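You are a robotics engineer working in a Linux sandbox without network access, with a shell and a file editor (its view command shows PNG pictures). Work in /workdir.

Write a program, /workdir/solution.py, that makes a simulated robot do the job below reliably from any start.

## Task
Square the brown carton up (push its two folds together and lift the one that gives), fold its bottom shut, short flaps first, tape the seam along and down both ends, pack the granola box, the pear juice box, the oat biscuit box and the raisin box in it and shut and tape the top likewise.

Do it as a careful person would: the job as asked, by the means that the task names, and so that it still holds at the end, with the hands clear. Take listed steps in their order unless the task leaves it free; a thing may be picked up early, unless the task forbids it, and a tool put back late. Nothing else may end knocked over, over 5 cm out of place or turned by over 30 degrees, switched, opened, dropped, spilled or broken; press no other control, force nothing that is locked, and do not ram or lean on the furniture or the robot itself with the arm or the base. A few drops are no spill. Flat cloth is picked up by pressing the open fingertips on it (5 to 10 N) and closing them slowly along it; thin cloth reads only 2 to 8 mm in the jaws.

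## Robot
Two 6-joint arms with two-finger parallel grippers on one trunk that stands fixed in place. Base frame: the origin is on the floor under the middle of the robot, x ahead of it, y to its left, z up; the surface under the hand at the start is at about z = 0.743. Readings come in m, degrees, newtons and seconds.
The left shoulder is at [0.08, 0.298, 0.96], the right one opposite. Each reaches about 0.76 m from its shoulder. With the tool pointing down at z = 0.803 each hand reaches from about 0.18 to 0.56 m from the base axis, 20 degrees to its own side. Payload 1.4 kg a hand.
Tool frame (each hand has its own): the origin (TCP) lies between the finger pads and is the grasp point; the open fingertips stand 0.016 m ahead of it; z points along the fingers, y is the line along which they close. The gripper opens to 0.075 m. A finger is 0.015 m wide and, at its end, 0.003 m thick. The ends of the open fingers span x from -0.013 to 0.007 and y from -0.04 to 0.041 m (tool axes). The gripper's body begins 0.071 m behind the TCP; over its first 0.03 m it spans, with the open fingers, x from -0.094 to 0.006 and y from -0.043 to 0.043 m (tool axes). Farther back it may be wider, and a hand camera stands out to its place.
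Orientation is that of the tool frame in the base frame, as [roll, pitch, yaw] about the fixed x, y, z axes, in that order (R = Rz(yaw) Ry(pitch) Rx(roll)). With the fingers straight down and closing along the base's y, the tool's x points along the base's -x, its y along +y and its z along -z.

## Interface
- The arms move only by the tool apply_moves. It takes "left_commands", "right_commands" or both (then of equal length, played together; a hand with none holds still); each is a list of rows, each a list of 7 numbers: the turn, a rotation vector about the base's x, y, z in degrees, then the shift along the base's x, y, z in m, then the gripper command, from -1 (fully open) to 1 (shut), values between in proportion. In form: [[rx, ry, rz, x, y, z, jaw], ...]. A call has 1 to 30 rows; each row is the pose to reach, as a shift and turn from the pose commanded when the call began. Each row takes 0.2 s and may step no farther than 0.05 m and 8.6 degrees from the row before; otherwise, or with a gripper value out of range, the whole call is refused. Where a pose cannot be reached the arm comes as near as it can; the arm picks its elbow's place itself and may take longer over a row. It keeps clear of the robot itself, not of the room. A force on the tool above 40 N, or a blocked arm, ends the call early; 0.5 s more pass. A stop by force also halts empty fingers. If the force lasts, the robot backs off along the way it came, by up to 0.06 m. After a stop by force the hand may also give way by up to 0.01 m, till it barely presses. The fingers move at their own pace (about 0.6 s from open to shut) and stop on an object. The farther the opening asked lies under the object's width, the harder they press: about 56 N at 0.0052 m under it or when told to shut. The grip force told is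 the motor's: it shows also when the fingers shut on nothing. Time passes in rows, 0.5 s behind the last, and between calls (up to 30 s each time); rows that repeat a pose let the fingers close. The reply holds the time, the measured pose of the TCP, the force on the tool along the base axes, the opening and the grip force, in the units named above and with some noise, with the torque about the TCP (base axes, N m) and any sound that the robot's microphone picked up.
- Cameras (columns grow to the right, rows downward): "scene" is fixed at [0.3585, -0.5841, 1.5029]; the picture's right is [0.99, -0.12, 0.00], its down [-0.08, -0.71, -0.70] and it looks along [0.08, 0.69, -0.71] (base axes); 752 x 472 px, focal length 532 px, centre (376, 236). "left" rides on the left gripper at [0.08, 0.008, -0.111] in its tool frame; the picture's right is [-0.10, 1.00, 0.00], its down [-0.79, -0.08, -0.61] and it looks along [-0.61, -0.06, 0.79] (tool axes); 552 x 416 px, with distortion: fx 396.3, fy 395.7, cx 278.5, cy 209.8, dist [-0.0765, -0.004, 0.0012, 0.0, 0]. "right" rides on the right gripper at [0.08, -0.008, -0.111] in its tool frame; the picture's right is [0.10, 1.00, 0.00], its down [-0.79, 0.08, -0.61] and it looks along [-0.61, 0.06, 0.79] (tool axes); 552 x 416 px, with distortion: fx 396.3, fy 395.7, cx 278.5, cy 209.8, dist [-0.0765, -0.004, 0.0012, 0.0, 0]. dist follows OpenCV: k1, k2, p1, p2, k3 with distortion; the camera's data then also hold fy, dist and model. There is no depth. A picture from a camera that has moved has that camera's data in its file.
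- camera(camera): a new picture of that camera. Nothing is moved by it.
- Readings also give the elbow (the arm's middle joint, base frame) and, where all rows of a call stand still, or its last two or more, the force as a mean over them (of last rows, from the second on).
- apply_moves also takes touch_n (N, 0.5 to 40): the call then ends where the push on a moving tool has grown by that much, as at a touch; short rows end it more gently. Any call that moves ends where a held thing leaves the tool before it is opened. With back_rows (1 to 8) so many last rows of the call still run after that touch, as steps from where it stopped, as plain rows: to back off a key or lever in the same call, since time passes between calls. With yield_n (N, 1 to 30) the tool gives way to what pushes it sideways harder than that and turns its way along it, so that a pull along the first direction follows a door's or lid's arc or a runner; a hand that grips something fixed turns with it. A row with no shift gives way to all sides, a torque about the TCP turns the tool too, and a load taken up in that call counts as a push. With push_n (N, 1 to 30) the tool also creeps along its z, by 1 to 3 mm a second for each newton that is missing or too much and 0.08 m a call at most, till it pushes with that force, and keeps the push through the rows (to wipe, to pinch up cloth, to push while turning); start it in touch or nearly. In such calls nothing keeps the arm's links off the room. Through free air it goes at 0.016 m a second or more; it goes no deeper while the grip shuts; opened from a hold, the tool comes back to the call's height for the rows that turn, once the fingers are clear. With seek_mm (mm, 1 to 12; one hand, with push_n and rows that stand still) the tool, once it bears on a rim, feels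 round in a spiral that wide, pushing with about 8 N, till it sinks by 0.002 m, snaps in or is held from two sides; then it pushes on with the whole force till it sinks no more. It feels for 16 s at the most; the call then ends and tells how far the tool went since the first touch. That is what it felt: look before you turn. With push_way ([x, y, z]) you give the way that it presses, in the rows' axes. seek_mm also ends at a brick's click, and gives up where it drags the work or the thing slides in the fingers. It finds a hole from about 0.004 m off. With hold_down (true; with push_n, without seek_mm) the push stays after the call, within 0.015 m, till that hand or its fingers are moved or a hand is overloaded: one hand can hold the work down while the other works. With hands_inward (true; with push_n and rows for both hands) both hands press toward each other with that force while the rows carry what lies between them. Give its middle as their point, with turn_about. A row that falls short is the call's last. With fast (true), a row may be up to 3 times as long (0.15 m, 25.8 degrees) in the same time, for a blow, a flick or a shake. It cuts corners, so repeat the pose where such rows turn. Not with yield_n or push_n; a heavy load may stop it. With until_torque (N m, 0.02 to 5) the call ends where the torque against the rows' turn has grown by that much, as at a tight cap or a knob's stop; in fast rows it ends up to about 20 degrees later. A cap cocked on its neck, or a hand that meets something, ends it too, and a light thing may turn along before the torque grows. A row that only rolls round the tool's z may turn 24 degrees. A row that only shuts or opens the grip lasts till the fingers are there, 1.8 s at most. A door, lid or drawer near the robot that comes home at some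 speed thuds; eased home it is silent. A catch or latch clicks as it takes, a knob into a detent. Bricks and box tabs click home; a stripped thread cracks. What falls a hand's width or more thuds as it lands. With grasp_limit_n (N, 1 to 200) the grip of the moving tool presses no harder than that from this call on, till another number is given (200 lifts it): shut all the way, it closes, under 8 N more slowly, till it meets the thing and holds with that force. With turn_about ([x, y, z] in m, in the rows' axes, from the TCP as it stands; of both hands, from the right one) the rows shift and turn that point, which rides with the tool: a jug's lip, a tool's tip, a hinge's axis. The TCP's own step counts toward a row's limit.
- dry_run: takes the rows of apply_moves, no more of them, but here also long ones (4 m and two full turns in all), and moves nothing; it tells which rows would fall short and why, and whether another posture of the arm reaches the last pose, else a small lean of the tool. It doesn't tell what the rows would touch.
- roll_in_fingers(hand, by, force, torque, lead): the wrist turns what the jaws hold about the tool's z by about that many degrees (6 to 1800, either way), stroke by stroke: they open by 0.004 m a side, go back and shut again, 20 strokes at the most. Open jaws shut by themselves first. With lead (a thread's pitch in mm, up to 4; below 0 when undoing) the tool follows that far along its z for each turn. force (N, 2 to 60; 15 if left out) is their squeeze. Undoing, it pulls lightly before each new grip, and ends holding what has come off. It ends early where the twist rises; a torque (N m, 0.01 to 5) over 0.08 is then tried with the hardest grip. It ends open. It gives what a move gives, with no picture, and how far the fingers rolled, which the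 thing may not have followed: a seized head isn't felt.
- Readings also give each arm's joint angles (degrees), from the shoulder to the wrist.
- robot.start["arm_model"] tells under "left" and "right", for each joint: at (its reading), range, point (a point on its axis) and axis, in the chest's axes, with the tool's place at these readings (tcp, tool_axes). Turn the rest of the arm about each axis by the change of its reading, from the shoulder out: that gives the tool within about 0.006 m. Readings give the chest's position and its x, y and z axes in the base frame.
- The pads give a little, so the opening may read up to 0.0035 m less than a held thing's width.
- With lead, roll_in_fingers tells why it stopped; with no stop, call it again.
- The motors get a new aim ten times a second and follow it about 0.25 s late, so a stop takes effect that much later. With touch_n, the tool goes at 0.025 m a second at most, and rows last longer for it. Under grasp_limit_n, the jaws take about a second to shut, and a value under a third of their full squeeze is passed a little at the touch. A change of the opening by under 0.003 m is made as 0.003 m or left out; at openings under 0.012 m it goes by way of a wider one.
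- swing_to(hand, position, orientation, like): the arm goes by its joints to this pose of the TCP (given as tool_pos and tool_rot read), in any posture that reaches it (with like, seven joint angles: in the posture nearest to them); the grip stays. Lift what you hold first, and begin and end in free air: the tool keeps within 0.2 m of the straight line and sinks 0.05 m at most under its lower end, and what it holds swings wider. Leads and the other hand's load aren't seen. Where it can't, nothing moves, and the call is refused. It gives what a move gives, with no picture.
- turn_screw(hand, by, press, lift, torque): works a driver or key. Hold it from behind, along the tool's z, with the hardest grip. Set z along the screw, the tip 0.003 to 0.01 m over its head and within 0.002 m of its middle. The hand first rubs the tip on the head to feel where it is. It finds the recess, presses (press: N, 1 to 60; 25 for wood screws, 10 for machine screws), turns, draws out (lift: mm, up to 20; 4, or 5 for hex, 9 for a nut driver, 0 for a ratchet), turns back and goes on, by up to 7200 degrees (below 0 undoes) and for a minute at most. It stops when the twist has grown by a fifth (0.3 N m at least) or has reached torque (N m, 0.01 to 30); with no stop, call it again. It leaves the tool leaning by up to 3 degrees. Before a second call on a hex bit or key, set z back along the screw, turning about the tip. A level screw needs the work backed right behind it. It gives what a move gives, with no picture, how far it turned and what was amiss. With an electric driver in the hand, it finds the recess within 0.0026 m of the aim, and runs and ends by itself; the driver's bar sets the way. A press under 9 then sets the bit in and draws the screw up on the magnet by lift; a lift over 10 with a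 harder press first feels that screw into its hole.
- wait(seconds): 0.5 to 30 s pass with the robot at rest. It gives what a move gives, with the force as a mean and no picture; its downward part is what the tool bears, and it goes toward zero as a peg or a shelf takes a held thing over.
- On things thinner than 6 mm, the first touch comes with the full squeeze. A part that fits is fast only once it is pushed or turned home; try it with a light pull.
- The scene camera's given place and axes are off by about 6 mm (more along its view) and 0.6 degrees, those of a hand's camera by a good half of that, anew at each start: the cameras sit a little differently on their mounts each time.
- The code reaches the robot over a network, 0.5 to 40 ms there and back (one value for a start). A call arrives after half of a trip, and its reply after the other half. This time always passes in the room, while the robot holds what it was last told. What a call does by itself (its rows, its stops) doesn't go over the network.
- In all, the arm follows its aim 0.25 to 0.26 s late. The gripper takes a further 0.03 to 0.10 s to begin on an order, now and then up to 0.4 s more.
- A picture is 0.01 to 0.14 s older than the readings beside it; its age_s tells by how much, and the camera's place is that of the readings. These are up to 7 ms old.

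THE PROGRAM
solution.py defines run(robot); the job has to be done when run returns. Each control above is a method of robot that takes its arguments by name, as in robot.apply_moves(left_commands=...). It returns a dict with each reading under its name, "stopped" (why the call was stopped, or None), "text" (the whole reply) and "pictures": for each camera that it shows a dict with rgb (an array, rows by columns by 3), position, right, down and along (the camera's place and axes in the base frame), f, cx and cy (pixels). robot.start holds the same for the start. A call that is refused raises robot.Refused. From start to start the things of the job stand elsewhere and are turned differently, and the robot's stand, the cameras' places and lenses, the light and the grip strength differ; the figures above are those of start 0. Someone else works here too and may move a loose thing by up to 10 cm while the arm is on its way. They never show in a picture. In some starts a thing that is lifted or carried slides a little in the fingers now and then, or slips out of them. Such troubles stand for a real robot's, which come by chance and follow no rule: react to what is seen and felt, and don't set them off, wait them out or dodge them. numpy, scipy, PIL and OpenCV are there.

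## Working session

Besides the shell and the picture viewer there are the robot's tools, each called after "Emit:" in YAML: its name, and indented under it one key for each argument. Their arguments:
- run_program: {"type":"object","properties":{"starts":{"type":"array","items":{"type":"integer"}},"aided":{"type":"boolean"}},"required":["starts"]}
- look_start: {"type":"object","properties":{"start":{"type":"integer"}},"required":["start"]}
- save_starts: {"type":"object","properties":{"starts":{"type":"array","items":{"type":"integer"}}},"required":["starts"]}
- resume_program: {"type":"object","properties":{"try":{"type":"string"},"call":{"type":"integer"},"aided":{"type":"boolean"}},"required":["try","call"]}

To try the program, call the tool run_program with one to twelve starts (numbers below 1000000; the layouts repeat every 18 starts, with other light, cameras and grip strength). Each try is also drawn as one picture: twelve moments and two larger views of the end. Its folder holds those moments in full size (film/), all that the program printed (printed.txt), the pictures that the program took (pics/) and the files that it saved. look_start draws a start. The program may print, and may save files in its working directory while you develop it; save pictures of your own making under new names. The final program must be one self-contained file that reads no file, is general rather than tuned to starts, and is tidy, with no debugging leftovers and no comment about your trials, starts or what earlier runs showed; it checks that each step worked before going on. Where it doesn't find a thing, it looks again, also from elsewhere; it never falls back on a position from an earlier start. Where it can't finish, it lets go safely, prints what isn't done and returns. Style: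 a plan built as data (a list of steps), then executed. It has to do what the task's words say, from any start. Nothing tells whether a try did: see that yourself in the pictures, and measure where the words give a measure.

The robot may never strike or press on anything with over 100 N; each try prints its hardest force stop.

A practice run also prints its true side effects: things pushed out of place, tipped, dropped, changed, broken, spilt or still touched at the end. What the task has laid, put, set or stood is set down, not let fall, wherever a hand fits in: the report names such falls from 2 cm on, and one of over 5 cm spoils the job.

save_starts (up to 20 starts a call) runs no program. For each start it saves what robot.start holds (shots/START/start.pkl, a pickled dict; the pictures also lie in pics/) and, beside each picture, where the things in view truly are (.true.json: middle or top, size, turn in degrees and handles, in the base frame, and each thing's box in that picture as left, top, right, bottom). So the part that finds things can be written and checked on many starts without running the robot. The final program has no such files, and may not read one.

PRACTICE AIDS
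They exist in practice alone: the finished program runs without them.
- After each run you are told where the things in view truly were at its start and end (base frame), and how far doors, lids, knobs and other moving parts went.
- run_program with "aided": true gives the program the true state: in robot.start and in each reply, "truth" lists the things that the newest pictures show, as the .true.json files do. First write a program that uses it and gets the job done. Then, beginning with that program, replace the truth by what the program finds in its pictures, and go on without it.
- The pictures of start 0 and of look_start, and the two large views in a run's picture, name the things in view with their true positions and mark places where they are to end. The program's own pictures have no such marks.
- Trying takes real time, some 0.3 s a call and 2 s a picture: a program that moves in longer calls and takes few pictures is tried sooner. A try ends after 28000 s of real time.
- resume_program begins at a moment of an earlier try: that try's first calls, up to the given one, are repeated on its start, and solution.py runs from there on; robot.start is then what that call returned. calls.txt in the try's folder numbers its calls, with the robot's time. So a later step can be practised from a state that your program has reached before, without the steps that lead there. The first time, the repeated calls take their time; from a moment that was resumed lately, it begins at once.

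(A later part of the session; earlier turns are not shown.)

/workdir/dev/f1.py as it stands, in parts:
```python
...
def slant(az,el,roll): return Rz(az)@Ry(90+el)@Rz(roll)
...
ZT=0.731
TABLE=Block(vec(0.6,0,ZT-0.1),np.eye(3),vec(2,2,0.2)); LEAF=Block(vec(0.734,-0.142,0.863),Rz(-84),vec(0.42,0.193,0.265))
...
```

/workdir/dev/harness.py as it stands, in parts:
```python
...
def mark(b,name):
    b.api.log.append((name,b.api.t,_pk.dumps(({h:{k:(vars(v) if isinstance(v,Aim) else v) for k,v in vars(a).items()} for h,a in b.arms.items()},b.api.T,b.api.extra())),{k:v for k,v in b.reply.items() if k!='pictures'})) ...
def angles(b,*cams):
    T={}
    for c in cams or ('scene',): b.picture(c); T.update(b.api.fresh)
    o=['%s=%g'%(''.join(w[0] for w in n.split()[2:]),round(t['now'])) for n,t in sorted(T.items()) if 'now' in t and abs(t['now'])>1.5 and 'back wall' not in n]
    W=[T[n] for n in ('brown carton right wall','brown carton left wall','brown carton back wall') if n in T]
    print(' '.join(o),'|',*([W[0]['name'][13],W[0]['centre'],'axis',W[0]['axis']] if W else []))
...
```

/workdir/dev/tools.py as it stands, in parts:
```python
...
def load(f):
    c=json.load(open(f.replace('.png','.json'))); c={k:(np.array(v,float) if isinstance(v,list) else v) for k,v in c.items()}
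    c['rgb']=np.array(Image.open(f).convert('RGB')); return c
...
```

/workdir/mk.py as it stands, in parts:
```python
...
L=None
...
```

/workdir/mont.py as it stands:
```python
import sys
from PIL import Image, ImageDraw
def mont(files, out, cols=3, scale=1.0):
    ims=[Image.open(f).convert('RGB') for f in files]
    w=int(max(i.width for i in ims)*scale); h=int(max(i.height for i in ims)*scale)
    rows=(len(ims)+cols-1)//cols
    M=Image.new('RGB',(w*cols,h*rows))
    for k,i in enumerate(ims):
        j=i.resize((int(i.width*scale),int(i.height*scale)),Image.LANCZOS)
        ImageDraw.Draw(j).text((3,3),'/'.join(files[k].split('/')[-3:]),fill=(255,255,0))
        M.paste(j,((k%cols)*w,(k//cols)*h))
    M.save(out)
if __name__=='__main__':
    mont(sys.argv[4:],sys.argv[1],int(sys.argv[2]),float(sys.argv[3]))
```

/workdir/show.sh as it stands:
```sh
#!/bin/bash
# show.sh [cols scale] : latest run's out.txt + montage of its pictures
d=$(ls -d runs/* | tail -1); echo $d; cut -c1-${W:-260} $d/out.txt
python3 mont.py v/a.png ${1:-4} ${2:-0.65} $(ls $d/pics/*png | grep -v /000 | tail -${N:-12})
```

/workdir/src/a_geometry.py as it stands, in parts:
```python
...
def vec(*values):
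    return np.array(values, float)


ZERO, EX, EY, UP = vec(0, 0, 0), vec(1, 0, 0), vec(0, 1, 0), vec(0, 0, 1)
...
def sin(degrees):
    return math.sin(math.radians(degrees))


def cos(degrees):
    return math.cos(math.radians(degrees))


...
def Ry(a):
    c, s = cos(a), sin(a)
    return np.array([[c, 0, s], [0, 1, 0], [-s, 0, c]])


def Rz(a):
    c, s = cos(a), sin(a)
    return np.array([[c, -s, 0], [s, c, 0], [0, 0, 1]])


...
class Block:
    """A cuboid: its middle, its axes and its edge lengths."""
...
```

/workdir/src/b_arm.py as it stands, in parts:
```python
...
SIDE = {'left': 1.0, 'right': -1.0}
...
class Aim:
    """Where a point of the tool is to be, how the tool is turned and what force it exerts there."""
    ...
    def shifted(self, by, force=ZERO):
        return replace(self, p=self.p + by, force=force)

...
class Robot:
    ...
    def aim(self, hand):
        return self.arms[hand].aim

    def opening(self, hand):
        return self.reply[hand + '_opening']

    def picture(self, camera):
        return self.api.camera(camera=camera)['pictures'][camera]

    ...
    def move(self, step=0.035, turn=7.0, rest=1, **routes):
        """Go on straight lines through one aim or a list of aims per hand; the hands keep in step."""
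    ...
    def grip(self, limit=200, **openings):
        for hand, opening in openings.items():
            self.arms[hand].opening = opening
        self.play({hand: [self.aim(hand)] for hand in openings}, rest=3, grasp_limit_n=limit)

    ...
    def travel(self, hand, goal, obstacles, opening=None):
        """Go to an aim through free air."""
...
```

```bash
cd /workdir && cat dev/harness.py dev/f1.py dev/f2.py
```

```text
# ---- experiment harness
import pickle as _pk, io as _io, contextlib as _cl, traceback as _tb
np.set_printoptions(precision=3, suppress=True, linewidth=170)
class Spy:
    """logs calls, keeps truth"""
    def __init__(s,api):
        s.api=api; s.Refused=api.Refused; s.start=api.start; s.T={}; s.fresh={}; s.log=[]; s.bot=None; s.verbose=False; s.extra=lambda:None; s.pics=[]
        if 'left_tool_pos' not in s.start: s.start=api.wait(seconds=0.5)
        s.note(s.start); s.t=s.start['time_s']
    def note(s,r):
        s.fresh={x['name']:x for x in r.get('truth') or []}; s.T.update(s.fresh)
    def camera(s,**k):
        r=s.api.camera(**k); s.note(r); s.pics.append((k['camera'],s.t,dict(s.fresh))); return r
    def __getattr__(s,n):
        def f(**k):
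            r=getattr(s.api,n)(**k); s.note(r); s.t=r.get('time_s',s.t)
            ex=[l for l in r['text'].split('\n') if not l.startswith(('left_','right_','chest','time_s','left joints','right joints','stops so far'))]
            if ex: print('   !!',n,ex)
            if n=='apply_moves' and s.verbose:
                for h in SIDE:
                    if h+'_commands' in k:
                        a=s.bot.arms[h]; R=Rotation.from_euler('xyz',r[h+'_tool_rot'],degrees=True).as_matrix(); p=vec(*r[h+'_tool_pos']); q=inverse(h,p,R)[0]; p=p+R@a.aim.point
                        print('  t=%.1f'%s.t,h[0],p,'err',((p-a.aim.p)*1000).round(),'lag',(inverse(h,a.command.p,a.command.R)[0]-a.drag-q).round(1),'F',r[h+'_wrist_force'],'op',r[h+'_opening'])
            return r
        return f
def mark(b,name):
    b.api.log.append((name,b.api.t,_pk.dumps(({h:{k:(vars(v) if isinstance(v,Aim) else v) for k,v in vars(a).items()} for h,a in b.arms.items()},b.api.T,b.api.extra())),{k:v for k,v in b.reply.items() if k!='pictures'})); print('== mark',name,b.api.t)
def angles(b,*cams):
    T={}
    for c in cams or ('scene',): b.picture(c); T.update(b.api.fresh)
    o=['%s=%g'%(''.join(w[0] for w in n.split()[2:]),round(t['now'])) for n,t in sorted(T.items()) if 'now' in t and abs(t['now'])>1.5 and 'back wall' not in n]
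    W=[T[n] for n in ('brown carton right wall','brown carton left wall','brown carton back wall') if n in T]
    print(' '.join(o),'|',*([W[0]['name'][13],W[0]['centre'],'axis',W[0]['axis']] if W else []))
def run(api):
    spy=Spy(api); b=Robot(spy); spy.bot=b; f=_io.StringIO(); b.saved=None
    if 'STATE' in globals():
        A,T,b.saved=_pk.loads(STATE); spy.T={**T,**spy.T}
        for h in A:
            for k,v in A[h].items(): setattr(b.arms[h],k,Aim(**v) if isinstance(v,dict) else v)
    with _cl.redirect_stdout(f):
        try: main(b)
        except Exception: print(''.join(_tb.format_exc().splitlines(True)[-12:]))
        mark(b,'end')
    if type(api).__name__=='Fake': print(f.getvalue()[-700:] if 'Error' in f.getvalue() or 'Failed' in f.getvalue() else 'kinematics ok'); return
    open('out.txt','w').write(f.getvalue()); _pk.dump(spy.log,open('log.pkl','wb')); _pk.dump(spy.pics,open('pics.pkl','wb'))
PAD=vec(0.006,0,0.012)
def slant(az,el,roll): return Rz(az)@Ry(90+el)@Rz(roll)
def axes(z,x): z=unit(z); x=unit(x-z*(x@z)); return np.stack([x,np.cross(z,x),z],1)
ZT=0.731
TABLE=Block(vec(0.6,0,ZT-0.1),np.eye(3),vec(2,2,0.2)); LEAF=Block(vec(0.734,-0.142,0.863),Rz(-84),vec(0.42,0.193,0.265))
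def main(b):
    t=b.api.T['brown carton']; c=vec(*t['centre'][:2],ZT); yaw=t['yaw']
    obs=[Block(vec(0.6,0,ZT-0.06),np.eye(3),vec(2,2,0.2)),LEAF]
    def ends(c,yaw,F,th=2,gap=0,down=0):
        X=Rz(yaw)@EX; Z=Rz(yaw)@EY; A=c-X*(0.122+gap); C=c+X*(0.122+gap+0.17*cos(th))+UP*0.17*sin(th); d=unit(A-C)
        return dict(left=Aim(A,slant(yaw+25,42,-70),-X*(d@X)*F-UP*(F>0)),right=Aim(C-UP*0.006,from_rotvec(-Z*min(25,-8+th*0.35))@from_rotvec(X*th*0.15)@Rz(15+max(0,th-60)*0.2)@axes(-UP,-X),d*F-UP*down,PAD))
    def seq(L): return {h:[x[h] for x in L] for h in SIDE}
    e=ends(c,yaw,0,gap=0.03)
    for h in SIDE: b.travel(h,e[h].shifted(UP*0.07),obs,0)
    b.move(**{h:e[h].shifted(UP*0.02) for h in e},rest=0); b.move(**seq([e]+[ends(c,yaw,F) for F in (0,1,2,3,5,8)]),step=0.005)
    c=vec(0.45,-0.13,ZT); yaw=-90
    b.move(**ends(c,yaw,8),step=0.015); angles(b)
    b.move(**seq([ends(c,yaw,F,th) for F,th in ((10,8),(20,8),(25,8),(28,8),(30,8))]),rest=3,step=0.01); angles(b)
    b.move(**seq([ends(c,yaw,F,th) for F,th in ((26,12),(20,16),(15,22),(11,30),(8,40),(7,50),(6,60),(5,70),(5,80),(5,90),(4,100))]),step=0.012); angles(b)
    X=Rz(yaw)@EX
    b.move(left=[b.aim('left').shifted(-X*0.03),b.aim('left').shifted(-X*0.15+UP*0.18)])
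    b.move(right=[ends(c-X*0.01*i,yaw,0,th,down=7)['right'] for i,th in enumerate((105,112,120,130,140))],step=0.012,rest=25); angles(b)
    b.move(right=[ends(c-X*0.04,yaw,0,th)['right'] for th in (135,120,105,90,70)],step=0.02)
    b.move(right=b.aim('right').shifted(X*0.05+UP*0.03)); angles(b); mark(b,'square')
    t=b.api.T['brown carton back bottom flap']; X=-vec(*t['axis'])*np.sign(t['axis'][1]); yaw=heading(X); Z=Rz(yaw)@EY
    g=vec(*t['centre'])-Z*0.02-X*0.06
    def R(p,yaw): return Rz(yaw+90)@Ry(p)@Rx(-30)@Rz(-90)
    box=Block(vec(*t['centre'])+Z*0.093-UP*0.085,Rz(yaw),vec(0.29,0.27,0.175))
    b.travel('right',Aim(g-Z*0.05+UP*0.008,R(110,yaw),point=ZERO),[TABLE,LEAF,box],0.05)
    b.api.verbose=True
    b.move(right=Aim(g,R(103,yaw),point=ZERO),step=0.015); angles(b,'right','scene')
    b.grip(right=0); mark(b,'pinched')
    e=vec(0.475,-0.01,ZT+0.25)
    for k in np.linspace(0,1,5)[1:]:
        p=g+(e-g)*k*k; p[2]=ZT+0.25*sin(70*k)+0.174*cos(70*k)
        b.move(right=Aim(p,R(103+66*k,yaw+(-90-yaw)*k),point=ZERO),turn=6,rest=0); angles(b)
    b.move(right=Aim(e+EX*0.02,R(169,-90),point=ZERO),step=0.008,rest=2); angles(b)
    b.grip(right=0.05); angles(b)
    b.move(right=Aim(e+vec(0,-0.05,0.06),R(160,-90),point=ZERO)); angles(b)
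def seq(L): return {h:[x[h] for x in L] for h in L[0]}
def main(b):
    c=vec(0.415,-0.071,0.914); obs=[TABLE,LEAF,Block(vec(0.415,-0.071,0.866),np.eye(3),vec(0.18,0.26,0.272))]
    def short(a,r=0.068,out=0.004):
        return {h:Aim(c+SIDE[h]*EY*(0.12-r*sin(a)+out*cos(a))+UP*(r*cos(a)+out*sin(a)),slant(-SIDE[h]*70,35+a*0.12,0)) for h in SIDE}
    for h in SIDE: b.travel(h,short(0,out=0.04)[h],obs,0)
    b.move(**seq([short(a) for a in range(0,46,15)]),step=0.02,rest=0); angles(b)
    b.api.verbose=True
    b.move(**seq([short(a) for a in range(60,91,15)]),step=0.02); angles(b,'left','right','scene')
    b.api.verbose=False
    b.move(**seq([short(a) for a in range(75,0,-15)])); angles(b,'left','scene')
    b.move(**seq([short(a) for a in range(30,91,15)]),step=0.02,rest=25); angles(b,'left','scene')
    b.move(**seq([short(a) for a in range(75,0,-15)])); angles(b,'left','scene')
    b.api.verbose=True
    b.move(**seq([short(a) for a in range(30,121,15)]),step=0.02); angles(b,'left','scene')
    b.api.verbose=False
    b.move(**seq([short(a) for a in range(105,20,-15)])); angles(b,'left','scene')
    mark(b,'s120')
    b.api.wait(seconds=10); angles(b,'left','scene')
```

```bash
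cd /workdir && python3 -c "
import pickle
P=pickle.load(open('runs/025_start14/pics.pkl','rb'))
T={}
for p in P[-2:]: T.update(p[2])
for n,t in sorted(T.items()): print(t)
"; cat dev/e3.py; ls runs/025_start14
```

```text
{'name': 'brown carton', 'centre': [0.33, -0.068, 0.867], 'size': [0.24, 0.101, 0.004], 'yaw': -89.0, 'tilt': 90, 'foot_top_z': [0.817, 0.918]}
{'name': 'brown carton back bottom flap', 'centre': [0.505, -0.07, 0.961], 'handles': [[0.507, -0.109, 0.996]], 'moves': 'turns', 'axis': [0.02, -1.0, 0.0], 'pivot': [0.504, -0.07, 0.918], 'now': -1.5, 'shut_open': [90.0, 0.0]}
{'name': 'brown carton back wall', 'centre': [0.504, -0.07, 0.867], 'moves': 'turns', 'axis': [0.0, 0.0, 1.0], 'pivot': [0.505, -0.19, 0.867], 'now': 92.2, 'shut_open': [90.0, 0.0]}
{'name': 'brown carton front bottom flap', 'centre': [0.329, -0.068, 0.961], 'handles': [[0.327, -0.029, 0.996]], 'moves': 'turns', 'axis': [-0.02, 1.0, 0.0], 'pivot': [0.33, -0.068, 0.918], 'now': -1.5, 'shut_open': [90.0, 0.0]}
{'name': 'brown carton front top flap', 'centre': [0.33, -0.068, 0.773], 'handles': [[0.331, -0.068, 0.739]], 'moves': 'turns', 'axis': [0.02, -1.0, 0.0], 'pivot': [0.33, -0.068, 0.817], 'now': 0.5, 'shut_open': [90.0, 0.0]}
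{'name': 'brown carton left bottom flap', 'centre': [0.414, 0.017, 0.937], 'handles': [[0.441, -0.013, 0.956]], 'moves': 'turns', 'axis': [1.0, -0.02, 0.0], 'pivot': [0.414, 0.053, 0.914], 'now': 57.5, 'shut_open': [90.0, 0.0]}
{'name': 'brown carton left wall', 'centre': [0.414, 0.053, 0.867], 'moves': 'turns', 'axis': [0.0, 0.0, 1.0], 'pivot': [0.499, 0.05, 0.867], 'now': 87.8, 'shut_open': [90.0, 0.0]}
{'name': 'brown carton right bottom flap', 'centre': [0.42, -0.153, 0.935], 'handles': [[0.393, -0.122, 0.951]], 'moves': 'turns', 'axis': [-1.0, 0.02, 0.0], 'pivot': [0.42, -0.191, 0.914], 'now': 61.4, 'shut_open': [90.0, 0.0]}
{'name': 'brown carton right top flap', 'centre': [0.42, -0.191, 0.777], 'handles': [[0.42, -0.191, 0.742]], 'moves': 'turns', 'axis': [1.0, -0.02, 0.0], 'pivot': [0.42, -0.191, 0.82], 'now': 0.0, 'shut_open': [90.0, 0.0]}
{'name': 'brown carton right wall', 'centre': [0.42, -0.191, 0.867], 'moves': 'turns', 'axis': [0.0, 0.0, 1.0], 'pivot': [0.335, -0.187, 0.867], 'now': 87.8, 'shut_open': [90.0, 0.0]}
{'name': 'granola box', 'centre': [0.365, 0.135, 0.749], 'size': [0.095, 0.055, 0.036], 'yaw': 24.0, 'tilt': 0, 'foot_top_z': [0.731, 0.767]}
{'name': 'leaflet', 'centre': [0.734, -0.142, 0.863], 'size': [0.42, 0.193, 0.265], 'yaw': -84.0, 'tilt': 0, 'foot_top_z': [0.731, 0.996]}
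{'name': 'pear juice box', 'centre': [0.308, 0.313, 0.749], 'size': [0.09, 0.05, 0.036], 'yaw': 147.0, 'tilt': 0, 'foot_top_z': [0.731, 0.767]}
def gunR(m_az,phi):
    m=Rz(m_az)@V(1,0,0); d=V(0,0,-1); c,s=math.cos(math.radians(phi)),math.sin(math.radians(phi))
    x=c*d+s*m; y=s*d-c*m
    return np.stack([x,y,np.cross(x,y)],1)
ROLLER=V(0.141,-0.05,0)
AL=10; TG=Ry(180-AL)@Rz(180); PG=V(-0.06,-0.0185,-0.004)
def tool_for(roller,m_az,phi):
    G=gunR(m_az,phi); return np.array(roller)+G@(PG-ROLLER),G@TG
def gun(b): return things(b.last_pic).get('red tape gun')
def main(b):
    h='right'
    c=V(0.476,-0.521,0.767); G=Rz(17)
    p=c+G@(PG-V(0.02,0,0)); R=G@Ry(175)
    b.go(right=(p+V(0,0,0.10),R,-0.5),left=look_pose('left',V(0.45,-0.2,0.76),-55,140,0.45,0),free=True)
    b.go(right=(p+V(0,0,0.04),R))
    b.go(right=(p,R),step=0.02)
    b.go(right=(None,None,1),hold=3); print(b.last['right_grip_force'])
    G=Rz(45); p=p+V(0,-0.02,0)
    b.go(right=(p,G@Ry(175)),hold=3,turn=4)
    b.go(right=(None,None,-0.5),hold=3)
    b.go(right=(p+V(0,0,0.10),))
    b.pic('right'); t=gun(b); print(t)
    G=Rz(t['yaw']); p=np.array(t['centre'])+G@PG; R=G@TG
    b.go(right=(p+V(0,0,0.10),R),free=True)
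    b.go(right=(p+V(0,0,0.04),R))
    b.go(right=(p,R),step=0.02)
    b.go(right=(None,None,1),hold=3); print(b.last['right_grip_force'])
    b.pic('right','scene')
    b.go(right=(p+V(-0.03,0.03,0.15),R),hold=3,step=0.02)
    b.pic('scene','right'); print(gun(b))
    b.go(right=tool_for(V(0.52,-0.30,0.83),97,0),hold=4,free=True)
    b.trim(h)
    b.pic('right','scene','left'); print(gun(b))
    for z in (0.79,0.77,0.755,0.74):
        b.go(right=tool_for(V(0.52,-0.30,z),97,0),step=0.01,hold=2)
    b.pic('right','scene','left'); print(gun(b))
    m=Rz(97)@V(1,0,0)
    for d in (0.03,0.06,0.09,0.12,0.15):
        b.go(right=tool_for(V(0.52,-0.30,0.74)+m*d,97,0),step=0.005,hold=2); print(angles(b.last))
    b.pic('right','scene','left'); print(gun(b), things(b.last_pic).keys())
calls.txt
film
film.png
log.pkl
out.txt
pics
pics.pkl
printed.txt
solution.py
```

View /workdir/v/a.png

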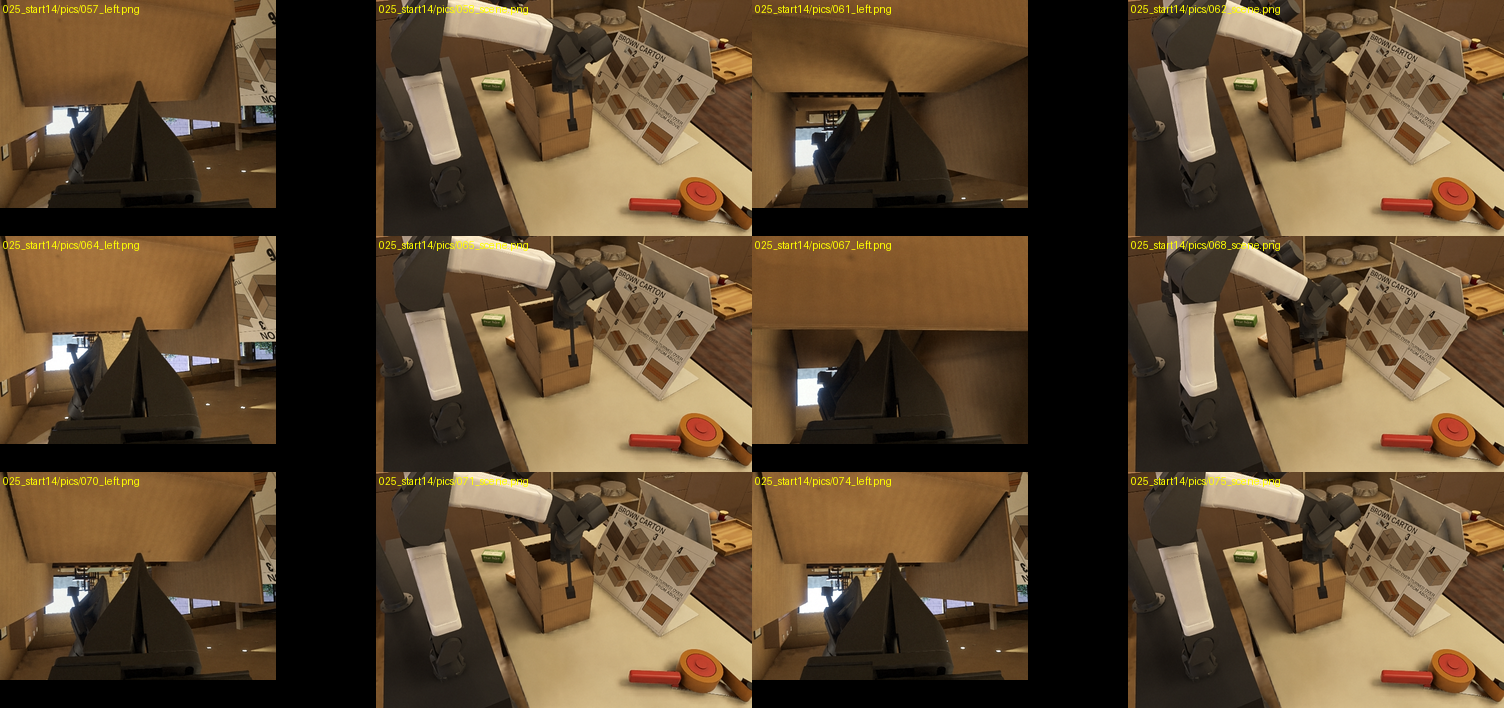

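```bash
cd /workdir && cat > dev/f3.py <<'E'
def seq(L): return {h:[x[h] for x in L] for h in L[0]}
C3=vec(0.417,-0.069,0.918)
def long(a,r=0.068,out=0.004,F=0):
    o={}
    for h,s,R in (('left',1,slant(-85,40+a*0.1,0)),('right',-1,slant(60,40+a*0.1,0))):
        n=s*EX*cos(a)+UP*sin(a); u=UP*cos(a)-s*EX*sin(a)
        o[h]=Aim(C3+s*EX*0.087+u*r+n*out,R,-n*F)
    return o
def main(b):
    obs=[TABLE,LEAF,Block(vec(0.415,-0.071,0.866),np.eye(3),vec(0.18,0.26,0.272))]
    b.move(**{h:b.aim(h).shifted(UP*0.06+EY*SIDE[h]*0.03) for h in SIDE})
    for h in SIDE: b.travel(h,long(0,out=0.04)[h],obs,0)
    b.api.verbose=True
    b.move(**long(0,out=0.012),step=0.02,rest=0); angles(b)
    for a in (0,10,20,30,45,60,75,90,100):
        b.move(**long(a,F=min(3,1+a/10)),step=0.006); angles(b,'left','scene')
    b.move(**long(100,F=4),rest=25); angles(b,'left','right','scene'); mark(b,'held')
    b.api.verbose=False
    b.move(**seq([long(a) for a in range(90,10,-15)])); angles(b,'left','right','scene')
E
python3 mk.py f1,f3 025 end
```

```text
runs/025_start14 ['60']
  File "/workdir/solution.py", line 416, in run
    try: main(b)
         ~~~~^^^
  File "/workdir/solution.py", line 471, in main
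    for h in SIDE: b.travel(h,long(0,out=0.04)[h],obs,0)
                   ~~~~~~~~^^^^^^^^^^^^^^^^^^^^^^^^^^^^^
  File "/workdir/solution.py", line 368, in travel
    corners = self.route(hand, arm.solve(goal), obstacles)
                               ~~~~~~~~~^^^^^^
  File "/workdir/solution.py", line 208, in solve
    raise Failed(f'the {self.hand} hand cannot reach {aim.p.round(3)} (joints {q.round()})')
solution.Failed: the left hand cannot reach [ 0.544 -0.069  0.986] (joints [-28.  64.  14.  69.  40.  44.])

== mark end 89.1
```

```bash
cd /workdir && sed -i 's/slant(-85,40+a\*0.1,0)/slant(-72,28+a*0.2,0)/; s/out=0.04/out=0.035/' dev/f3.py && python3 mk.py f1,f3 025 end
```

```text
runs/025_start14 ['60']
kinematics ok
```

Emit:
resume_program:
  try: "runs/025_start14"
  call: 60
  aided: true

```text
start 14: the program ran to its end; ended at 127 s after 40 calls; force stops 0; side effects: bp carton back bottom is still touched; bp carton front bottom is still touched; picture: runs/026_start14/film.png
truly, at the start (base frame, m): brown carton middle [0.406, -0.132, 0.732], turned -104.0 degrees; granola box middle [0.365, 0.134, 0.749], turned 25.0 degrees; brown carton inside top [0.362, -0.121, 0.819], turned -104.0 degrees; pear juice box middle [0.308, 0.313, 0.749], turned 147.0 degrees; oat biscuit box middle [0.606, 0.206, 0.746], turned 83.0 degrees; raisin box middle [0.521, 0.278, 0.743], turned 93.0 degrees; brown carton left bottom flap middle [0.327, -0.076, 0.739], turned to 0.0 degrees (shut 90.0, open 0.0); brown carton front bottom flap middle [0.315, -0.109, 0.732], turned to 0.0 degrees (shut 90.0, open 0.0); brown carton left wall middle [0.414, -0.098, 0.739], turned to 2.0 degrees (shut 90.0, open 0.0); brown carton back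 bottom flap middle [0.272, -0.274, 0.742], turned to 0.0 degrees (shut 90.0, open 0.0); brown carton right bottom flap middle [0.267, -0.309, 0.735], turned to -0.0 degrees (shut 90.0, open 0.0); brown carton back wall middle [0.363, -0.297, 0.742], turned to 178.0 degrees (shut 90.0, open 0.0); brown carton left top flap middle [0.502, -0.121, 0.739], turned to 0.0 degrees (shut 90.0, open 0.0); brown carton front top flap middle [0.497, -0.156, 0.732], turned to 0.0 degrees (shut 90.0, open 0.0); brown carton right wall middle [0.355, -0.331, 0.735], turned to 2.0 degrees (shut 90.0, open 0.0); brown carton back top flap middle [0.454, -0.32, 0.742], turned to 0.0 degrees (shut 90.0, open 0.0)
truly, at the end (base frame, m): brown carton middle [0.334, -0.087, 0.867], turned -82.0 degrees; granola box middle [0.365, 0.135, 0.749], turned 24.0 degrees; pear juice box middle [0.308, 0.313, 0.749], turned 147.0 degrees; brown carton front bottom flap middle [0.337, -0.087, 0.961], turned to 3.9 degrees (shut 90.0, open 0.0); brown carton back bottom flap middle [0.503, -0.064, 0.96], turned to 4.4 degrees (shut 90.0, open 0.0); brown carton left bottom flap middle [0.408, 0.009, 0.937], turned to 57.4 degrees (shut 90.0, open 0.0); brown carton right bottom flap middle [0.432, -0.159, 0.934], turned to 61.4 degrees (shut 90.0, open 0.0); brown carton back wall middle [0.506, -0.063, 0.867], turned to 90.3 degrees (shut 90.0, open 0.0); brown carton right wall middle [0.437, -0.196, 0.867], turned to 89.7 degrees (shut 90.0, open 0.0); brown carton left wall middle [0.403, 0.045, 0.867], turned to 89.7 degrees (shut 90.0, open 0.0); brown carton front top flap middle [0.331, -0.088, 0.773], turned to -3.1 degrees (shut 90.0, open 0.0); brown carton right top flap middle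 [0.437, -0.196, 0.777], turned to -0.0 degrees (shut 90.0, open 0.0); leaflet middle [0.734, -0.142, 0.863], turned -84.0 degrees
truly, parts that move: brown carton left bottom flap turns from 90 (shut) to 0 (open) degrees: 0 at the start, 0 to 112.2 on the way, 57.4 at the end; brown carton front bottom flap turns from 90 (shut) to 0 (open) degrees: 0 at the start, -1.5 to 4.5 on the way, 3.9 at the end; brown carton left wall turns from 90 (shut) to 0 (open) degrees: 2 at the start, 2 to 89.9 on the way, 89.7 at the end; brown carton back bottom flap turns from 90 (shut) to 0 (open) degrees: 0 at the start, -2 to 4.6 on the way, 4.4 at the end; brown carton right bottom flap turns from 90 (shut) to 0 (open) degrees: -0 at the start, -0 to 119.4 on the way, 61.4 at the end; brown carton back wall turns from 90 (shut) to 0 (open) degrees: 178 at the start, 90.1 to 178 on the way, 90.3 at the end; brown carton left top flap turns from 90 (shut) to 0 (open) degrees: 0 at the start, 0 to 0 on the way, 0 at the end; brown carton front top flap turns from 90 (shut) to 0 (open) degrees: 0 at the start, -15 to 2.1 on the way, -3.1 at the end
```

```bash
cd /workdir && N=12 W=190 ./show.sh 4 0.5
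```

```text
runs/026_start14
  t=107.7 l [ 0.524 -0.069  0.991] err [ 8. -0.  5.] lag [-0.3 -0.3  0.6  1.5  0.3 -0.1] F [7.1, -1.7, 3.4] op 0.0
  t=107.7 r [ 0.317 -0.07   0.984] err [-1. -1. -2.] lag [ 0.1 -0.4  0.3 -0.7  0.2 -0.1] F [-5.0, -2.0, -1.3] op 0.0
bbf=2 fbf=2 lbf=57 lw=88 rbf=61 rw=88 | r [0.407, -0.191, 0.867] axis [0.0, 0.0, 1.0]
  t=108.8 l [ 0.52  -0.068  0.992] err [12.  1.  6.] lag [-0.8 -0.4  0.7  2.9  1.4 -0.5] F [8.4, -2.2, 2.4] op 0.0
  t=108.8 r [ 0.32  -0.068  0.983] err [-6.  1. -3.] lag [-0.2 -0.1 -0.3 -1.9  1.7 -0.4] F [-7.2, -2.0, -2.8] op 0.0
bbf=4 fbf=4 lbf=58 lw=90 rbf=62 rw=90 | r [0.405, -0.19, 0.867] axis [0.0, 0.0, 1.0]
  t=110.0 l [ 0.517 -0.062  0.996] err [21.  7. 11.] lag [-1.8  0.2  0.4  5.6  2.6 -1.3] F [8.6, -1.2, 2.4] op 0.0
  t=110.0 r [ 0.327 -0.069  0.982] err [-10.   0.  -4.] lag [-0.5  0.3 -0.4 -3.5  2.9 -0.8] F [-9.6, -2.3, -0.5] op 0.0
bbf=4 fbf=4 lbf=58 lw=90 rbf=62 rw=90 | r [0.417, -0.185, 0.867] axis [0.0, 0.0, 1.0]
  t=111.2 l [ 0.515 -0.058  1.001] err [30. 11. 18.] lag [-2.5  0.7  1.3  7.5  4.5 -2. ] F [11.2, -0.7, 4.4] op 0.0
  t=111.2 r [ 0.334 -0.069  0.981] err [-15.   0.  -3.] lag [-0.7  0.8 -0.  -5.2  4.3 -0.9] F [-11.5, -1.8, 2.4] op 0.0
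bbf=4 fbf=4 lbf=58 lw=90 rbf=61 rw=90 | r [0.427, -0.181, 0.867] axis [0.0, 0.0, 1.0]
  t=112.4 l [ 0.514 -0.058  1.003] err [40. 11. 24.] lag [-2.8  0.6  2.3  8.8  4.9 -2.4] F [11.5, 0.3, 4.2] op 0.0
  t=112.4 r [ 0.338 -0.068  0.98 ] err [-22.   1.   1.] lag [-0.7  1.8 -0.  -5.8  5.2 -1.2] F [-15.0, -4.5, 4.6] op 0.0
bbf=4 btf=4 fbf=4 ftf=-2 lbf=58 lw=90 rbf=61 rw=90 | r [0.432, -0.181, 0.867] axis [0.0, 0.0, 1.0]
  t=113.8 l [ 0.518 -0.052  1.002] err [60. 17. 34.] lag [-3.5  1.   2.3 12.   6.7 -3.2] F [15.8, 0.1, 4.6] op 0.0
  t=113.8 r [ 0.343 -0.066  0.978] err [-32.   3.  10.] lag [-0.8  3.   1.1 -7.6  6.6 -1.1] F [-16.3, -6.7, 10.8] op 0.0
bbf=5 btf=5 fbf=4 ftf=-4 lbf=58 lw=90 rbf=61 rw=90 | r [0.44, -0.176, 0.867] axis [0.0, 0.0, 1.0]
  t=115.2 l [ 0.525 -0.046  1.002] err [78. 23. 46.] lag [-4.3  1.7  2.5 14.4  8.2 -3.6] F [17.5, 0.9, 5.1] op 0.0
  t=115.2 r [ 0.35  -0.063  0.974] err [-36.   6.  18.] lag [-0.9  4.2  1.6 -7.6  7.2 -1.4] F [-18.2, -9.5, 15.0] op 0.0
bbf=5 btf=7 fbf=4 ftf=-7 lbf=58 lw=90 rbf=61 rw=90 | r [0.448, -0.172, 0.867] axis [0.0, 0.0, 1.0]
  t=116.6 l [ 0.532 -0.045  0.999] err [92. 24. 60.] lag [-4.7  2.3  2.6 16.5  8.6 -4.2] F [14.0, 4.6, 7.4] op 0.0
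  t=116.6 r [ 0.357 -0.062  0.972] err [-37.   7.  32.] lag [-0.6  5.8  2.6 -7.8  7.6 -1.6] F [-20.1, -10.3, 19.3] op 0.0
bbf=5 btf=12 fbf=4 ftf=-11 lbf=58 lw=90 rbf=61 rw=90 | r [0.456, -0.17, 0.866] axis [0.0, 0.0, 1.0]
  t=118.1 l [ 0.544 -0.043  0.997] err [108.  26.  75.] lag [-5.2  2.5  4.2 16.4  9.4 -4.7] F [10.8, 8.5, 5.5] op 0.0
  t=118.1 r [ 0.359 -0.053  0.948] err [-39.  16.  26.] lag [-1.1  5.1  1.5 -4.6  8.9 -0.4] F [-15.8, -7.3, 22.7] op 0.0
bbf=5 btf=18 fbf=4 ftf=-15 lbf=58 lw=90 rbf=61 rw=90 | r [0.466, -0.168, 0.864] axis [0.01, 0.0, 1.0]
  t=119.3 l [ 0.545 -0.042  0.995] err [108.  27.  85.] lag [-5.1  3.6  4.5 15.   9.1 -4.3] F [7.4, 9.5, 8.7] op 0.0
  t=119.3 r [ 0.358 -0.051  0.945] err [-40.  18.  35.] lag [-1.1  6.3  1.6 -4.4  9.2 -0.2] F [-18.5, -9.7, 24.8] op 0.0
bbf=5 btf=18 fbf=4 ftf=-15 lbf=58 lw=90 rbf=61 rw=90 | r [0.466, -0.168, 0.864] axis [0.01, 0.0, 1.0]
  t=125.1 l [ 0.545 -0.042  0.995] err [108.  27.  85.] lag [-5.   4.   4.7 15.5  9.  -4.2] F [9.4, 8.2, 11.3] op 0.0
  t=125.1 r [ 0.357 -0.05   0.943] err [-41.  19.  33.] lag [-1.1  6.3  2.  -3.7  9.5 -0.1] F [-18.7, -9.3, 23.6] op 0.0
bbf=5 btf=18 fbf=4 ftf=-15 lbf=58 lw=90 rbf=61 rw=90 | r [0.466, -0.168, 0.864] axis [0.01, 0.0, 1.0]
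== mark held 125.1
bbf=4 fbf=4 ftf=-3 lbf=57 lw=90 rbf=61 rw=90 | r [0.437, -0.196, 0.867] axis [0.0, 0.0, 1.0]
== mark end 127.3
```

View /workdir/v/a.png

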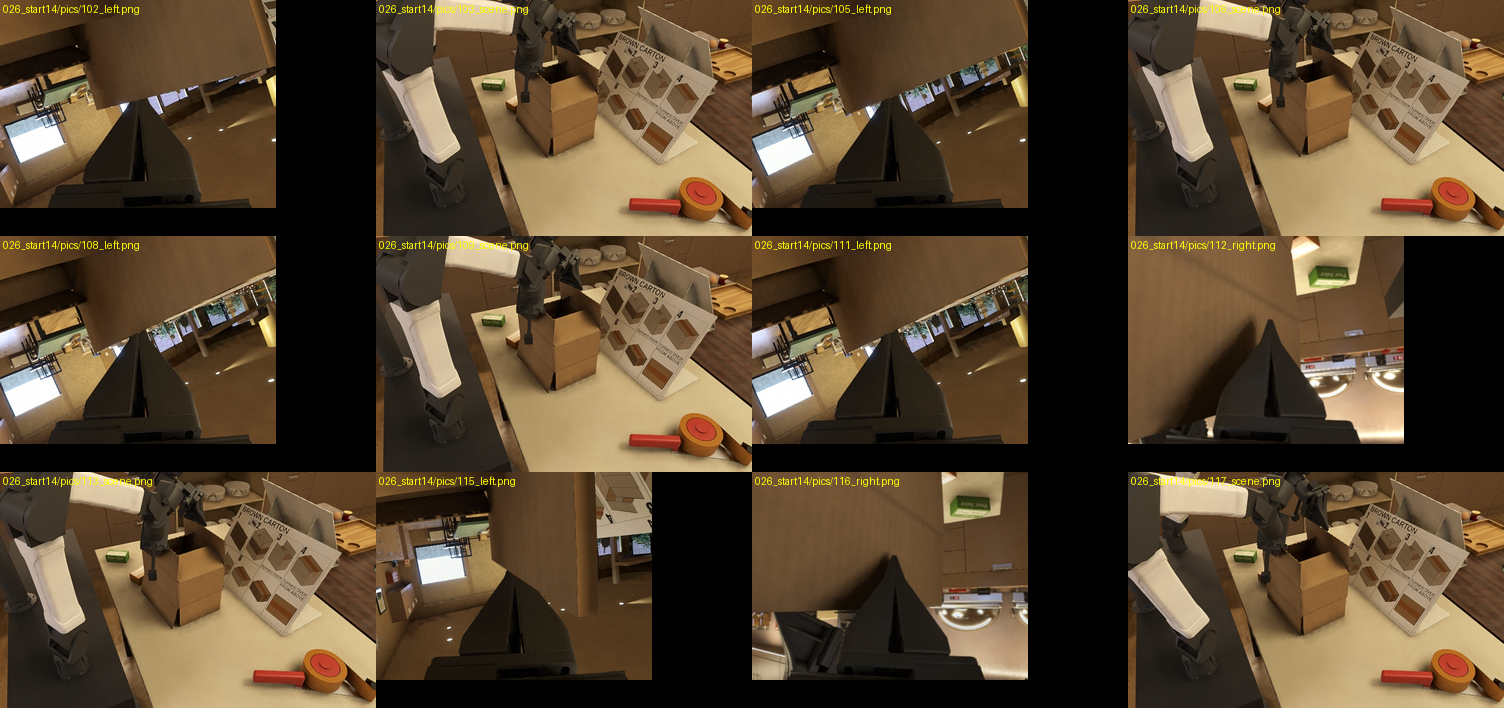

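```bash
cd /workdir
cat > dev/f2.py <<'E'
def seq(L): return {h:[x[h] for x in L] for h in L[0]}
C2=vec(0.415,-0.069,0.914)
def short(a,r=0.068,out=0.004,F=0):
    o={}
    for h,s in SIDE.items():
        n=s*EY*cos(a)+UP*sin(a); u=UP*cos(a)-s*EY*sin(a)
        o[h]=Aim(C2+s*EY*0.122+u*r+n*out,slant(-s*75,35+a*0.12+max(0,a-90)*0.3,0),-n*F)
    return o
def main(b):
    for top,hold in ((120,5),(120,15),(135,3),(155,3)):
        b.api.verbose=True
        b.move(**seq([short(a,F=min(4,(a-50)/12)) for a in np.linspace(60,top,6)]),step=0.012,rest=3); angles(b,'left','scene')
        b.api.verbose=False
        b.api.wait(seconds=hold); angles(b,'left','scene')
        b.move(**seq([short(a) for a in np.linspace(top-10,50,6)])); angles(b,'left','scene'); mark(b,'m%d_%d'%(top,hold))
E
python3 mk.py f1,f2 025 end
```

```text
runs/025_start14 ['60']
kinematics ok
```

Emit:
resume_program:
  try: "runs/025_start14"
  call: 60
  aided: true

```text
start 14: the program ran to its end; ended at 151 s after 36 calls; force stops 0; side effects: none; picture: runs/027_start14/film.png
truly, at the start (base frame, m): brown carton middle [0.406, -0.132, 0.732], turned -104.0 degrees; granola box middle [0.365, 0.134, 0.749], turned 25.0 degrees; brown carton inside top [0.362, -0.121, 0.819], turned -104.0 degrees; pear juice box middle [0.308, 0.313, 0.749], turned 147.0 degrees; oat biscuit box middle [0.606, 0.206, 0.746], turned 83.0 degrees; raisin box middle [0.521, 0.278, 0.743], turned 93.0 degrees; brown carton left bottom flap middle [0.327, -0.076, 0.739], turned to 0.0 degrees (shut 90.0, open 0.0); brown carton front bottom flap middle [0.315, -0.109, 0.732], turned to 0.0 degrees (shut 90.0, open 0.0); brown carton left wall middle [0.414, -0.098, 0.739], turned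 to 2.0 degrees (shut 90.0, open 0.0); brown carton back bottom flap middle [0.272, -0.274, 0.742], turned to 0.0 degrees (shut 90.0, open 0.0); brown carton right bottom flap middle [0.267, -0.309, 0.735], turned to -0.0 degrees (shut 90.0, open 0.0); brown carton back wall middle [0.363, -0.297, 0.742], turned to 178.0 degrees (shut 90.0, open 0.0); brown carton left top flap middle [0.502, -0.121, 0.739], turned to 0.0 degrees (shut 90.0, open 0.0); brown carton front top flap middle [0.497, -0.156, 0.732], turned to 0.0 degrees (shut 90.0, open 0.0); brown carton right wall middle [0.355, -0.331, 0.735], turned to 2.0 degrees (shut 90.0, open 0.0); brown carton back top flap middle [0.454, -0.32, 0.742], turned to 0.0 degrees (shut 90.0, open 0.0)
truly, at the end (base frame, m): brown carton middle [0.331, -0.068, 0.867], turned -89.0 degrees; granola box middle [0.365, 0.135, 0.749], turned 24.0 degrees; brown carton inside top [0.418, -0.066, 0.912], turned -89.0 degrees; pear juice box middle [0.308, 0.313, 0.749], turned 147.0 degrees; brown carton left bottom flap middle [0.415, 0.01, 0.909], turned to 96.6 degrees (shut 90.0, open 0.0); brown carton right bottom flap middle [0.421, -0.148, 0.909], turned to 96.2 degrees (shut 90.0, open 0.0); brown carton left wall middle [0.416, 0.053, 0.867], turned to 87.8 degrees (shut 90.0, open 0.0); brown carton right wall middle [0.421, -0.191, 0.867], turned to 87.8 degrees (shut 90.0, open 0.0); brown carton front bottom flap middle [0.33, -0.068, 0.961], turned to -1.5 degrees (shut 90.0, open 0.0); brown carton back bottom flap middle [0.506, -0.071, 0.961], turned to -1.5 degrees (shut 90.0, open 0.0); brown carton back wall middle [0.505, -0.071, 0.867], turned to 92.2 degrees (shut 90.0, open 0.0); brown carton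 left top flap middle [0.416, 0.053, 0.777], turned to 0.0 degrees (shut 90.0, open 0.0); brown carton right top flap middle [0.421, -0.191, 0.777], turned to 0.0 degrees (shut 90.0, open 0.0); brown carton front top flap middle [0.331, -0.068, 0.773], turned to -0.2 degrees (shut 90.0, open 0.0); brown carton back top flap middle [0.504, -0.071, 0.773], turned to 2.0 degrees (shut 90.0, open 0.0); leaflet middle [0.734, -0.142, 0.863], turned -84.0 degrees
truly, parts that move: brown carton left bottom flap turns from 90 (shut) to 0 (open) degrees: 0 at the start, 0 to 159.2 on the way, 96.6 at the end; brown carton front bottom flap turns from 90 (shut) to 0 (open) degrees: 0 at the start, -1.5 to 0 on the way, -1.5 at the end; brown carton left wall turns from 90 (shut) to 0 (open) degrees: 2 at the start, 2 to 87.8 on the way, 87.8 at the end; brown carton back bottom flap turns from 90 (shut) to 0 (open) degrees: 0 at the start, -1.5 to 0 on the way, -1.5 at the end; brown carton right bottom flap turns from 90 (shut) to 0 (open) degrees: -0 at the start, -0 to 158.8 on the way, 96.2 at the end; brown carton back wall turns from 90 (shut) to 0 (open) degrees: 178 at the start, 92.2 to 178 on the way, 92.2 at the end; brown carton left top flap turns from 90 (shut) to 0 (open) degrees: 0 at the start, 0 to 0 on the way, 0 at the end; brown carton front top flap turns from 90 (shut) to 0 (open) degrees: 0 at the start, -1.4 to 0.7 on the way, -0.2 at the end
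```

```bash
cd /workdir && N=8 W=190 ./show.sh 4 0.5
```

```text
runs/027_start14
  t=103.4 l [ 0.412 -0.004  0.879] err [-3.  4. -5.] lag [ 0.3  1.   0.6  2.7 -2.1  0.1] F [-4.7, 1.0, 1.2] op 0.0
  t=103.4 r [ 0.414 -0.132  0.879] err [-1. -2. -4.] lag [-0.4  0.1  1.3  1.3  2.7 -0.1] F [-2.8, 0.7, 2.1] op 0.0
lbf=135 lw=88 rbf=132 rw=88 | r [0.42, -0.191, 0.867] axis [0.0, 0.0, 1.0]
lbf=137 lw=88 rbf=133 rw=88 | r [0.42, -0.191, 0.867] axis [0.0, 0.0, 1.0]
lbf=81 lw=88 rbf=79 rw=88 | r [0.42, -0.191, 0.867] axis [0.0, 0.0, 1.0]
== mark m120_5 111.2
  t=114.6 l [ 0.411 -0.001  0.876] err [-4.  7. -8.] lag [ 0.3  1.1 -0.   2.9 -1.7  0.2] F [-5.1, 1.4, 1.4] op 0.0
  t=114.6 r [ 0.41  -0.135  0.878] err [-5. -5. -5.] lag [-0.2  0.4  0.8  0.9  2.6 -0. ] F [-4.1, 1.5, 0.9] op 0.0
lbf=139 lw=88 rbf=135 rw=88 | r [0.42, -0.191, 0.867] axis [0.0, 0.0, 1.0]
lbf=139 lw=88 rbf=136 rw=88 | r [0.42, -0.191, 0.867] axis [0.0, 0.0, 1.0]
lbf=85 lw=88 rbf=82 rw=88 | r [0.419, -0.191, 0.867] axis [0.0, 0.0, 1.0]
== mark m120_15 132.4
  t=135.8 l [0.413 0.011 0.864] err [-2.  9. -5.] lag [ 0.2  0.8  0.7  2.1 -2.2 -0.1] F [-4.9, 1.0, 0.7] op 0.0
  t=135.8 r [ 0.411 -0.147  0.865] err [-4. -7. -4.] lag [-0.3  0.7  0.3  1.3  2.5 -0. ] F [-3.9, 0.5, 1.0] op 0.0
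lbf=153 lw=88 rbf=152 rw=88 | r [0.419, -0.191, 0.867] axis [0.0, 0.0, 1.0]
lbf=153 lw=88 rbf=152 rw=88 | r [0.419, -0.191, 0.867] axis [0.0, 0.0, 1.0]
lbf=92 lw=88 rbf=91 rw=88 | r [0.419, -0.191, 0.867] axis [0.0, 0.0, 1.0]
== mark m135_3 141.6
  t=144.9 l [0.414 0.019 0.86 ] err [-1. -2.  6.] lag [ 1.   1.1  1.6  2.6 -3.5  0.4] F [-5.7, -0.3, 2.1] op 0.0
  t=144.9 r [ 0.413 -0.155  0.861] err [-2.  3.  7.] lag [-1.2  1.3  1.   1.1  4.2 -0.7] F [-4.5, 2.0, 4.0] op 0.0
btf=4 lbf=159 lw=88 rbf=159 rw=88 | r [0.423, -0.191, 0.867] axis [0.0, 0.0, 1.0]
btf=4 lbf=159 lw=88 rbf=159 rw=88 | r [0.423, -0.191, 0.867] axis [0.0, 0.0, 1.0]
btf=2 lbf=97 lw=88 rbf=96 rw=88 | r [0.421, -0.191, 0.867] axis [0.0, 0.0, 1.0]
== mark m155_3 151.3
== mark end 151.3
```

```bash
cd /workdir
cat > dev/f3.py <<'E'
def seq(L): return {h:[x[h] for x in L] for h in L[0]}
C3=vec(0.418,-0.069,0.918)
def long(a,r=0.068,out=0.004,F=0):
    o={}
    for h,s,R in (('left',1,slant(-72,28+a*0.2,0)),('right',-1,slant(60,40+a*0.1,0))):
        n=s*EX*cos(a)+UP*sin(a); u=UP*cos(a)-s*EX*sin(a)
        o[h]=Aim(C3+s*EX*0.087+u*r+n*out,R,-n*F)
    return o
ROLLER=vec(0.141,-0.05,0); TG=Ry(170)@Rz(180); PG=vec(-0.06,-0.0185,-0.004)
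def gunR(m_az,phi):
    m=Rz(m_az)@EX; x=-cos(phi)*UP+sin(phi)*m; y=-sin(phi)*UP-cos(phi)*m
    return np.stack([x,y,np.cross(x,y)],1)
def gun_aim(p,m_az,phi,F=ZERO): return Aim(p,gunR(m_az,phi)@TG,F,TG.T@(ROLLER-PG))
def hold_gun(b,T,P):
    a=b.arms['right']; a.weight=4.0; a.weight_at=T.T@(vec(0.02,0,0)-P)
    a.load_balls=np.array([[*(T.T@(vec(x,y,0)-P)),r] for x,y,r in ((.032,.0075,.06),(.125,-.04,.04),(-.13,-.0185,.025),(-.08,-.0185,.025))])
def drop_gun(b):
    a=b.arms['right']; a.weight=0; a.load_balls=np.zeros((0,4))
OBS=[TABLE,LEAF,Block(vec(0.415,-0.071,0.856),np.eye(3),vec(0.18,0.26,0.25))]
def main(b):
    obs=[TABLE,LEAF,Block(vec(0.415,-0.071,0.866),np.eye(3),vec(0.18,0.26,0.272))]
    b.move(**{h:b.aim(h).shifted(UP*0.06+EY*SIDE[h]*0.03) for h in SIDE})
    for h in SIDE: b.travel(h,long(0,out=0.035)[h],obs,0)
    b.move(**long(0,out=0.012),step=0.02,rest=0); angles(b)
    b.api.verbose=True
    for a in (20,45,70,90):
        b.move(**long(a,F=a/30),step=0.008); angles(b,'left','scene')
    b.move(**long(90,F=6),rest=15); angles(b,'left','right','scene'); mark(b,'held')
    b.api.verbose=False
    b.move(**seq([long(a) for a in range(90,10,-15)])); angles(b,'left','right','scene')
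    b.move(**{h:b.aim(h).shifted(UP*0.04+EY*SIDE[h]*0.04) for h in SIDE}); mark(b,'folded')
    c=vec(0.617,-0.509,ZT+0.029); G=Rz(-29); PN=PG-EX*0.02; TN=Ry(170)
    b.travel('right',Aim(c+G@PN+UP*0.09,G@Ry(160),point=ZERO),OBS,0.06); b.picture('right'); t=b.api.T.get('red tape gun'); print(t)
    if 'red tape gun' in b.api.fresh: c=vec(*t['centre'][:2],ZT+0.029); G=Rz(t['yaw'])
    g=Aim(c+G@PN,G@TN,point=ZERO)
    b.move(right=[g.shifted(UP*0.04),g],step=0.015); b.grip(right=0); print(b.opening('right')); hold_gun(b,TN,PN)
    G=Rz(55); e=Aim(vec(0.39,-0.51,g.p[2]),G@TN,point=ZERO)
    b.move(right=[g.shifted(UP*0.025),e.shifted(UP*0.025)],step=0.025); b.move(right=e,step=0.008); drop_gun(b); b.grip(right=0.06)
    b.move(right=e.shifted(UP*0.08)); b.picture('right'); t=b.api.T.get('red tape gun'); print(t); c=e.p-G@PN
    if 'red tape gun' in b.api.fresh: c=vec(*t['centre'][:2],ZT+0.029); G=Rz(t['yaw'])
    g=Aim(c+G@PG,G@TG,point=ZERO)
    b.travel('right',g.shifted(UP*0.08),OBS+[Block(c,G,vec(.31,.13,.06))]); b.picture('right')
    b.move(right=g,step=0.015); b.grip(right=0); print(b.opening('right')); hold_gun(b,TG,PG); b.picture('right')
    b.move(right=g.shifted(UP*0.08),step=0.02)
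    b.travel('right',gun_aim(C3+vec(0,-0.2,0.05),90,0),OBS); angles(b,'right','scene'); print(b.api.T['red tape gun'])
    l=Aim(C3+vec(0,0.085,0.002),slant(-90,55,0))
    b.travel('left',l.shifted(UP*0.08),OBS,0.075); b.move(left=[l.shifted(UP*0.01,-UP*4),l.shifted(ZERO,-UP*8)],step=0.01); angles(b,'left','right','scene')
E
python3 mk.py f1,f3 027 end
```

```text
runs/027_start14 ['94']
kinematics ok
```

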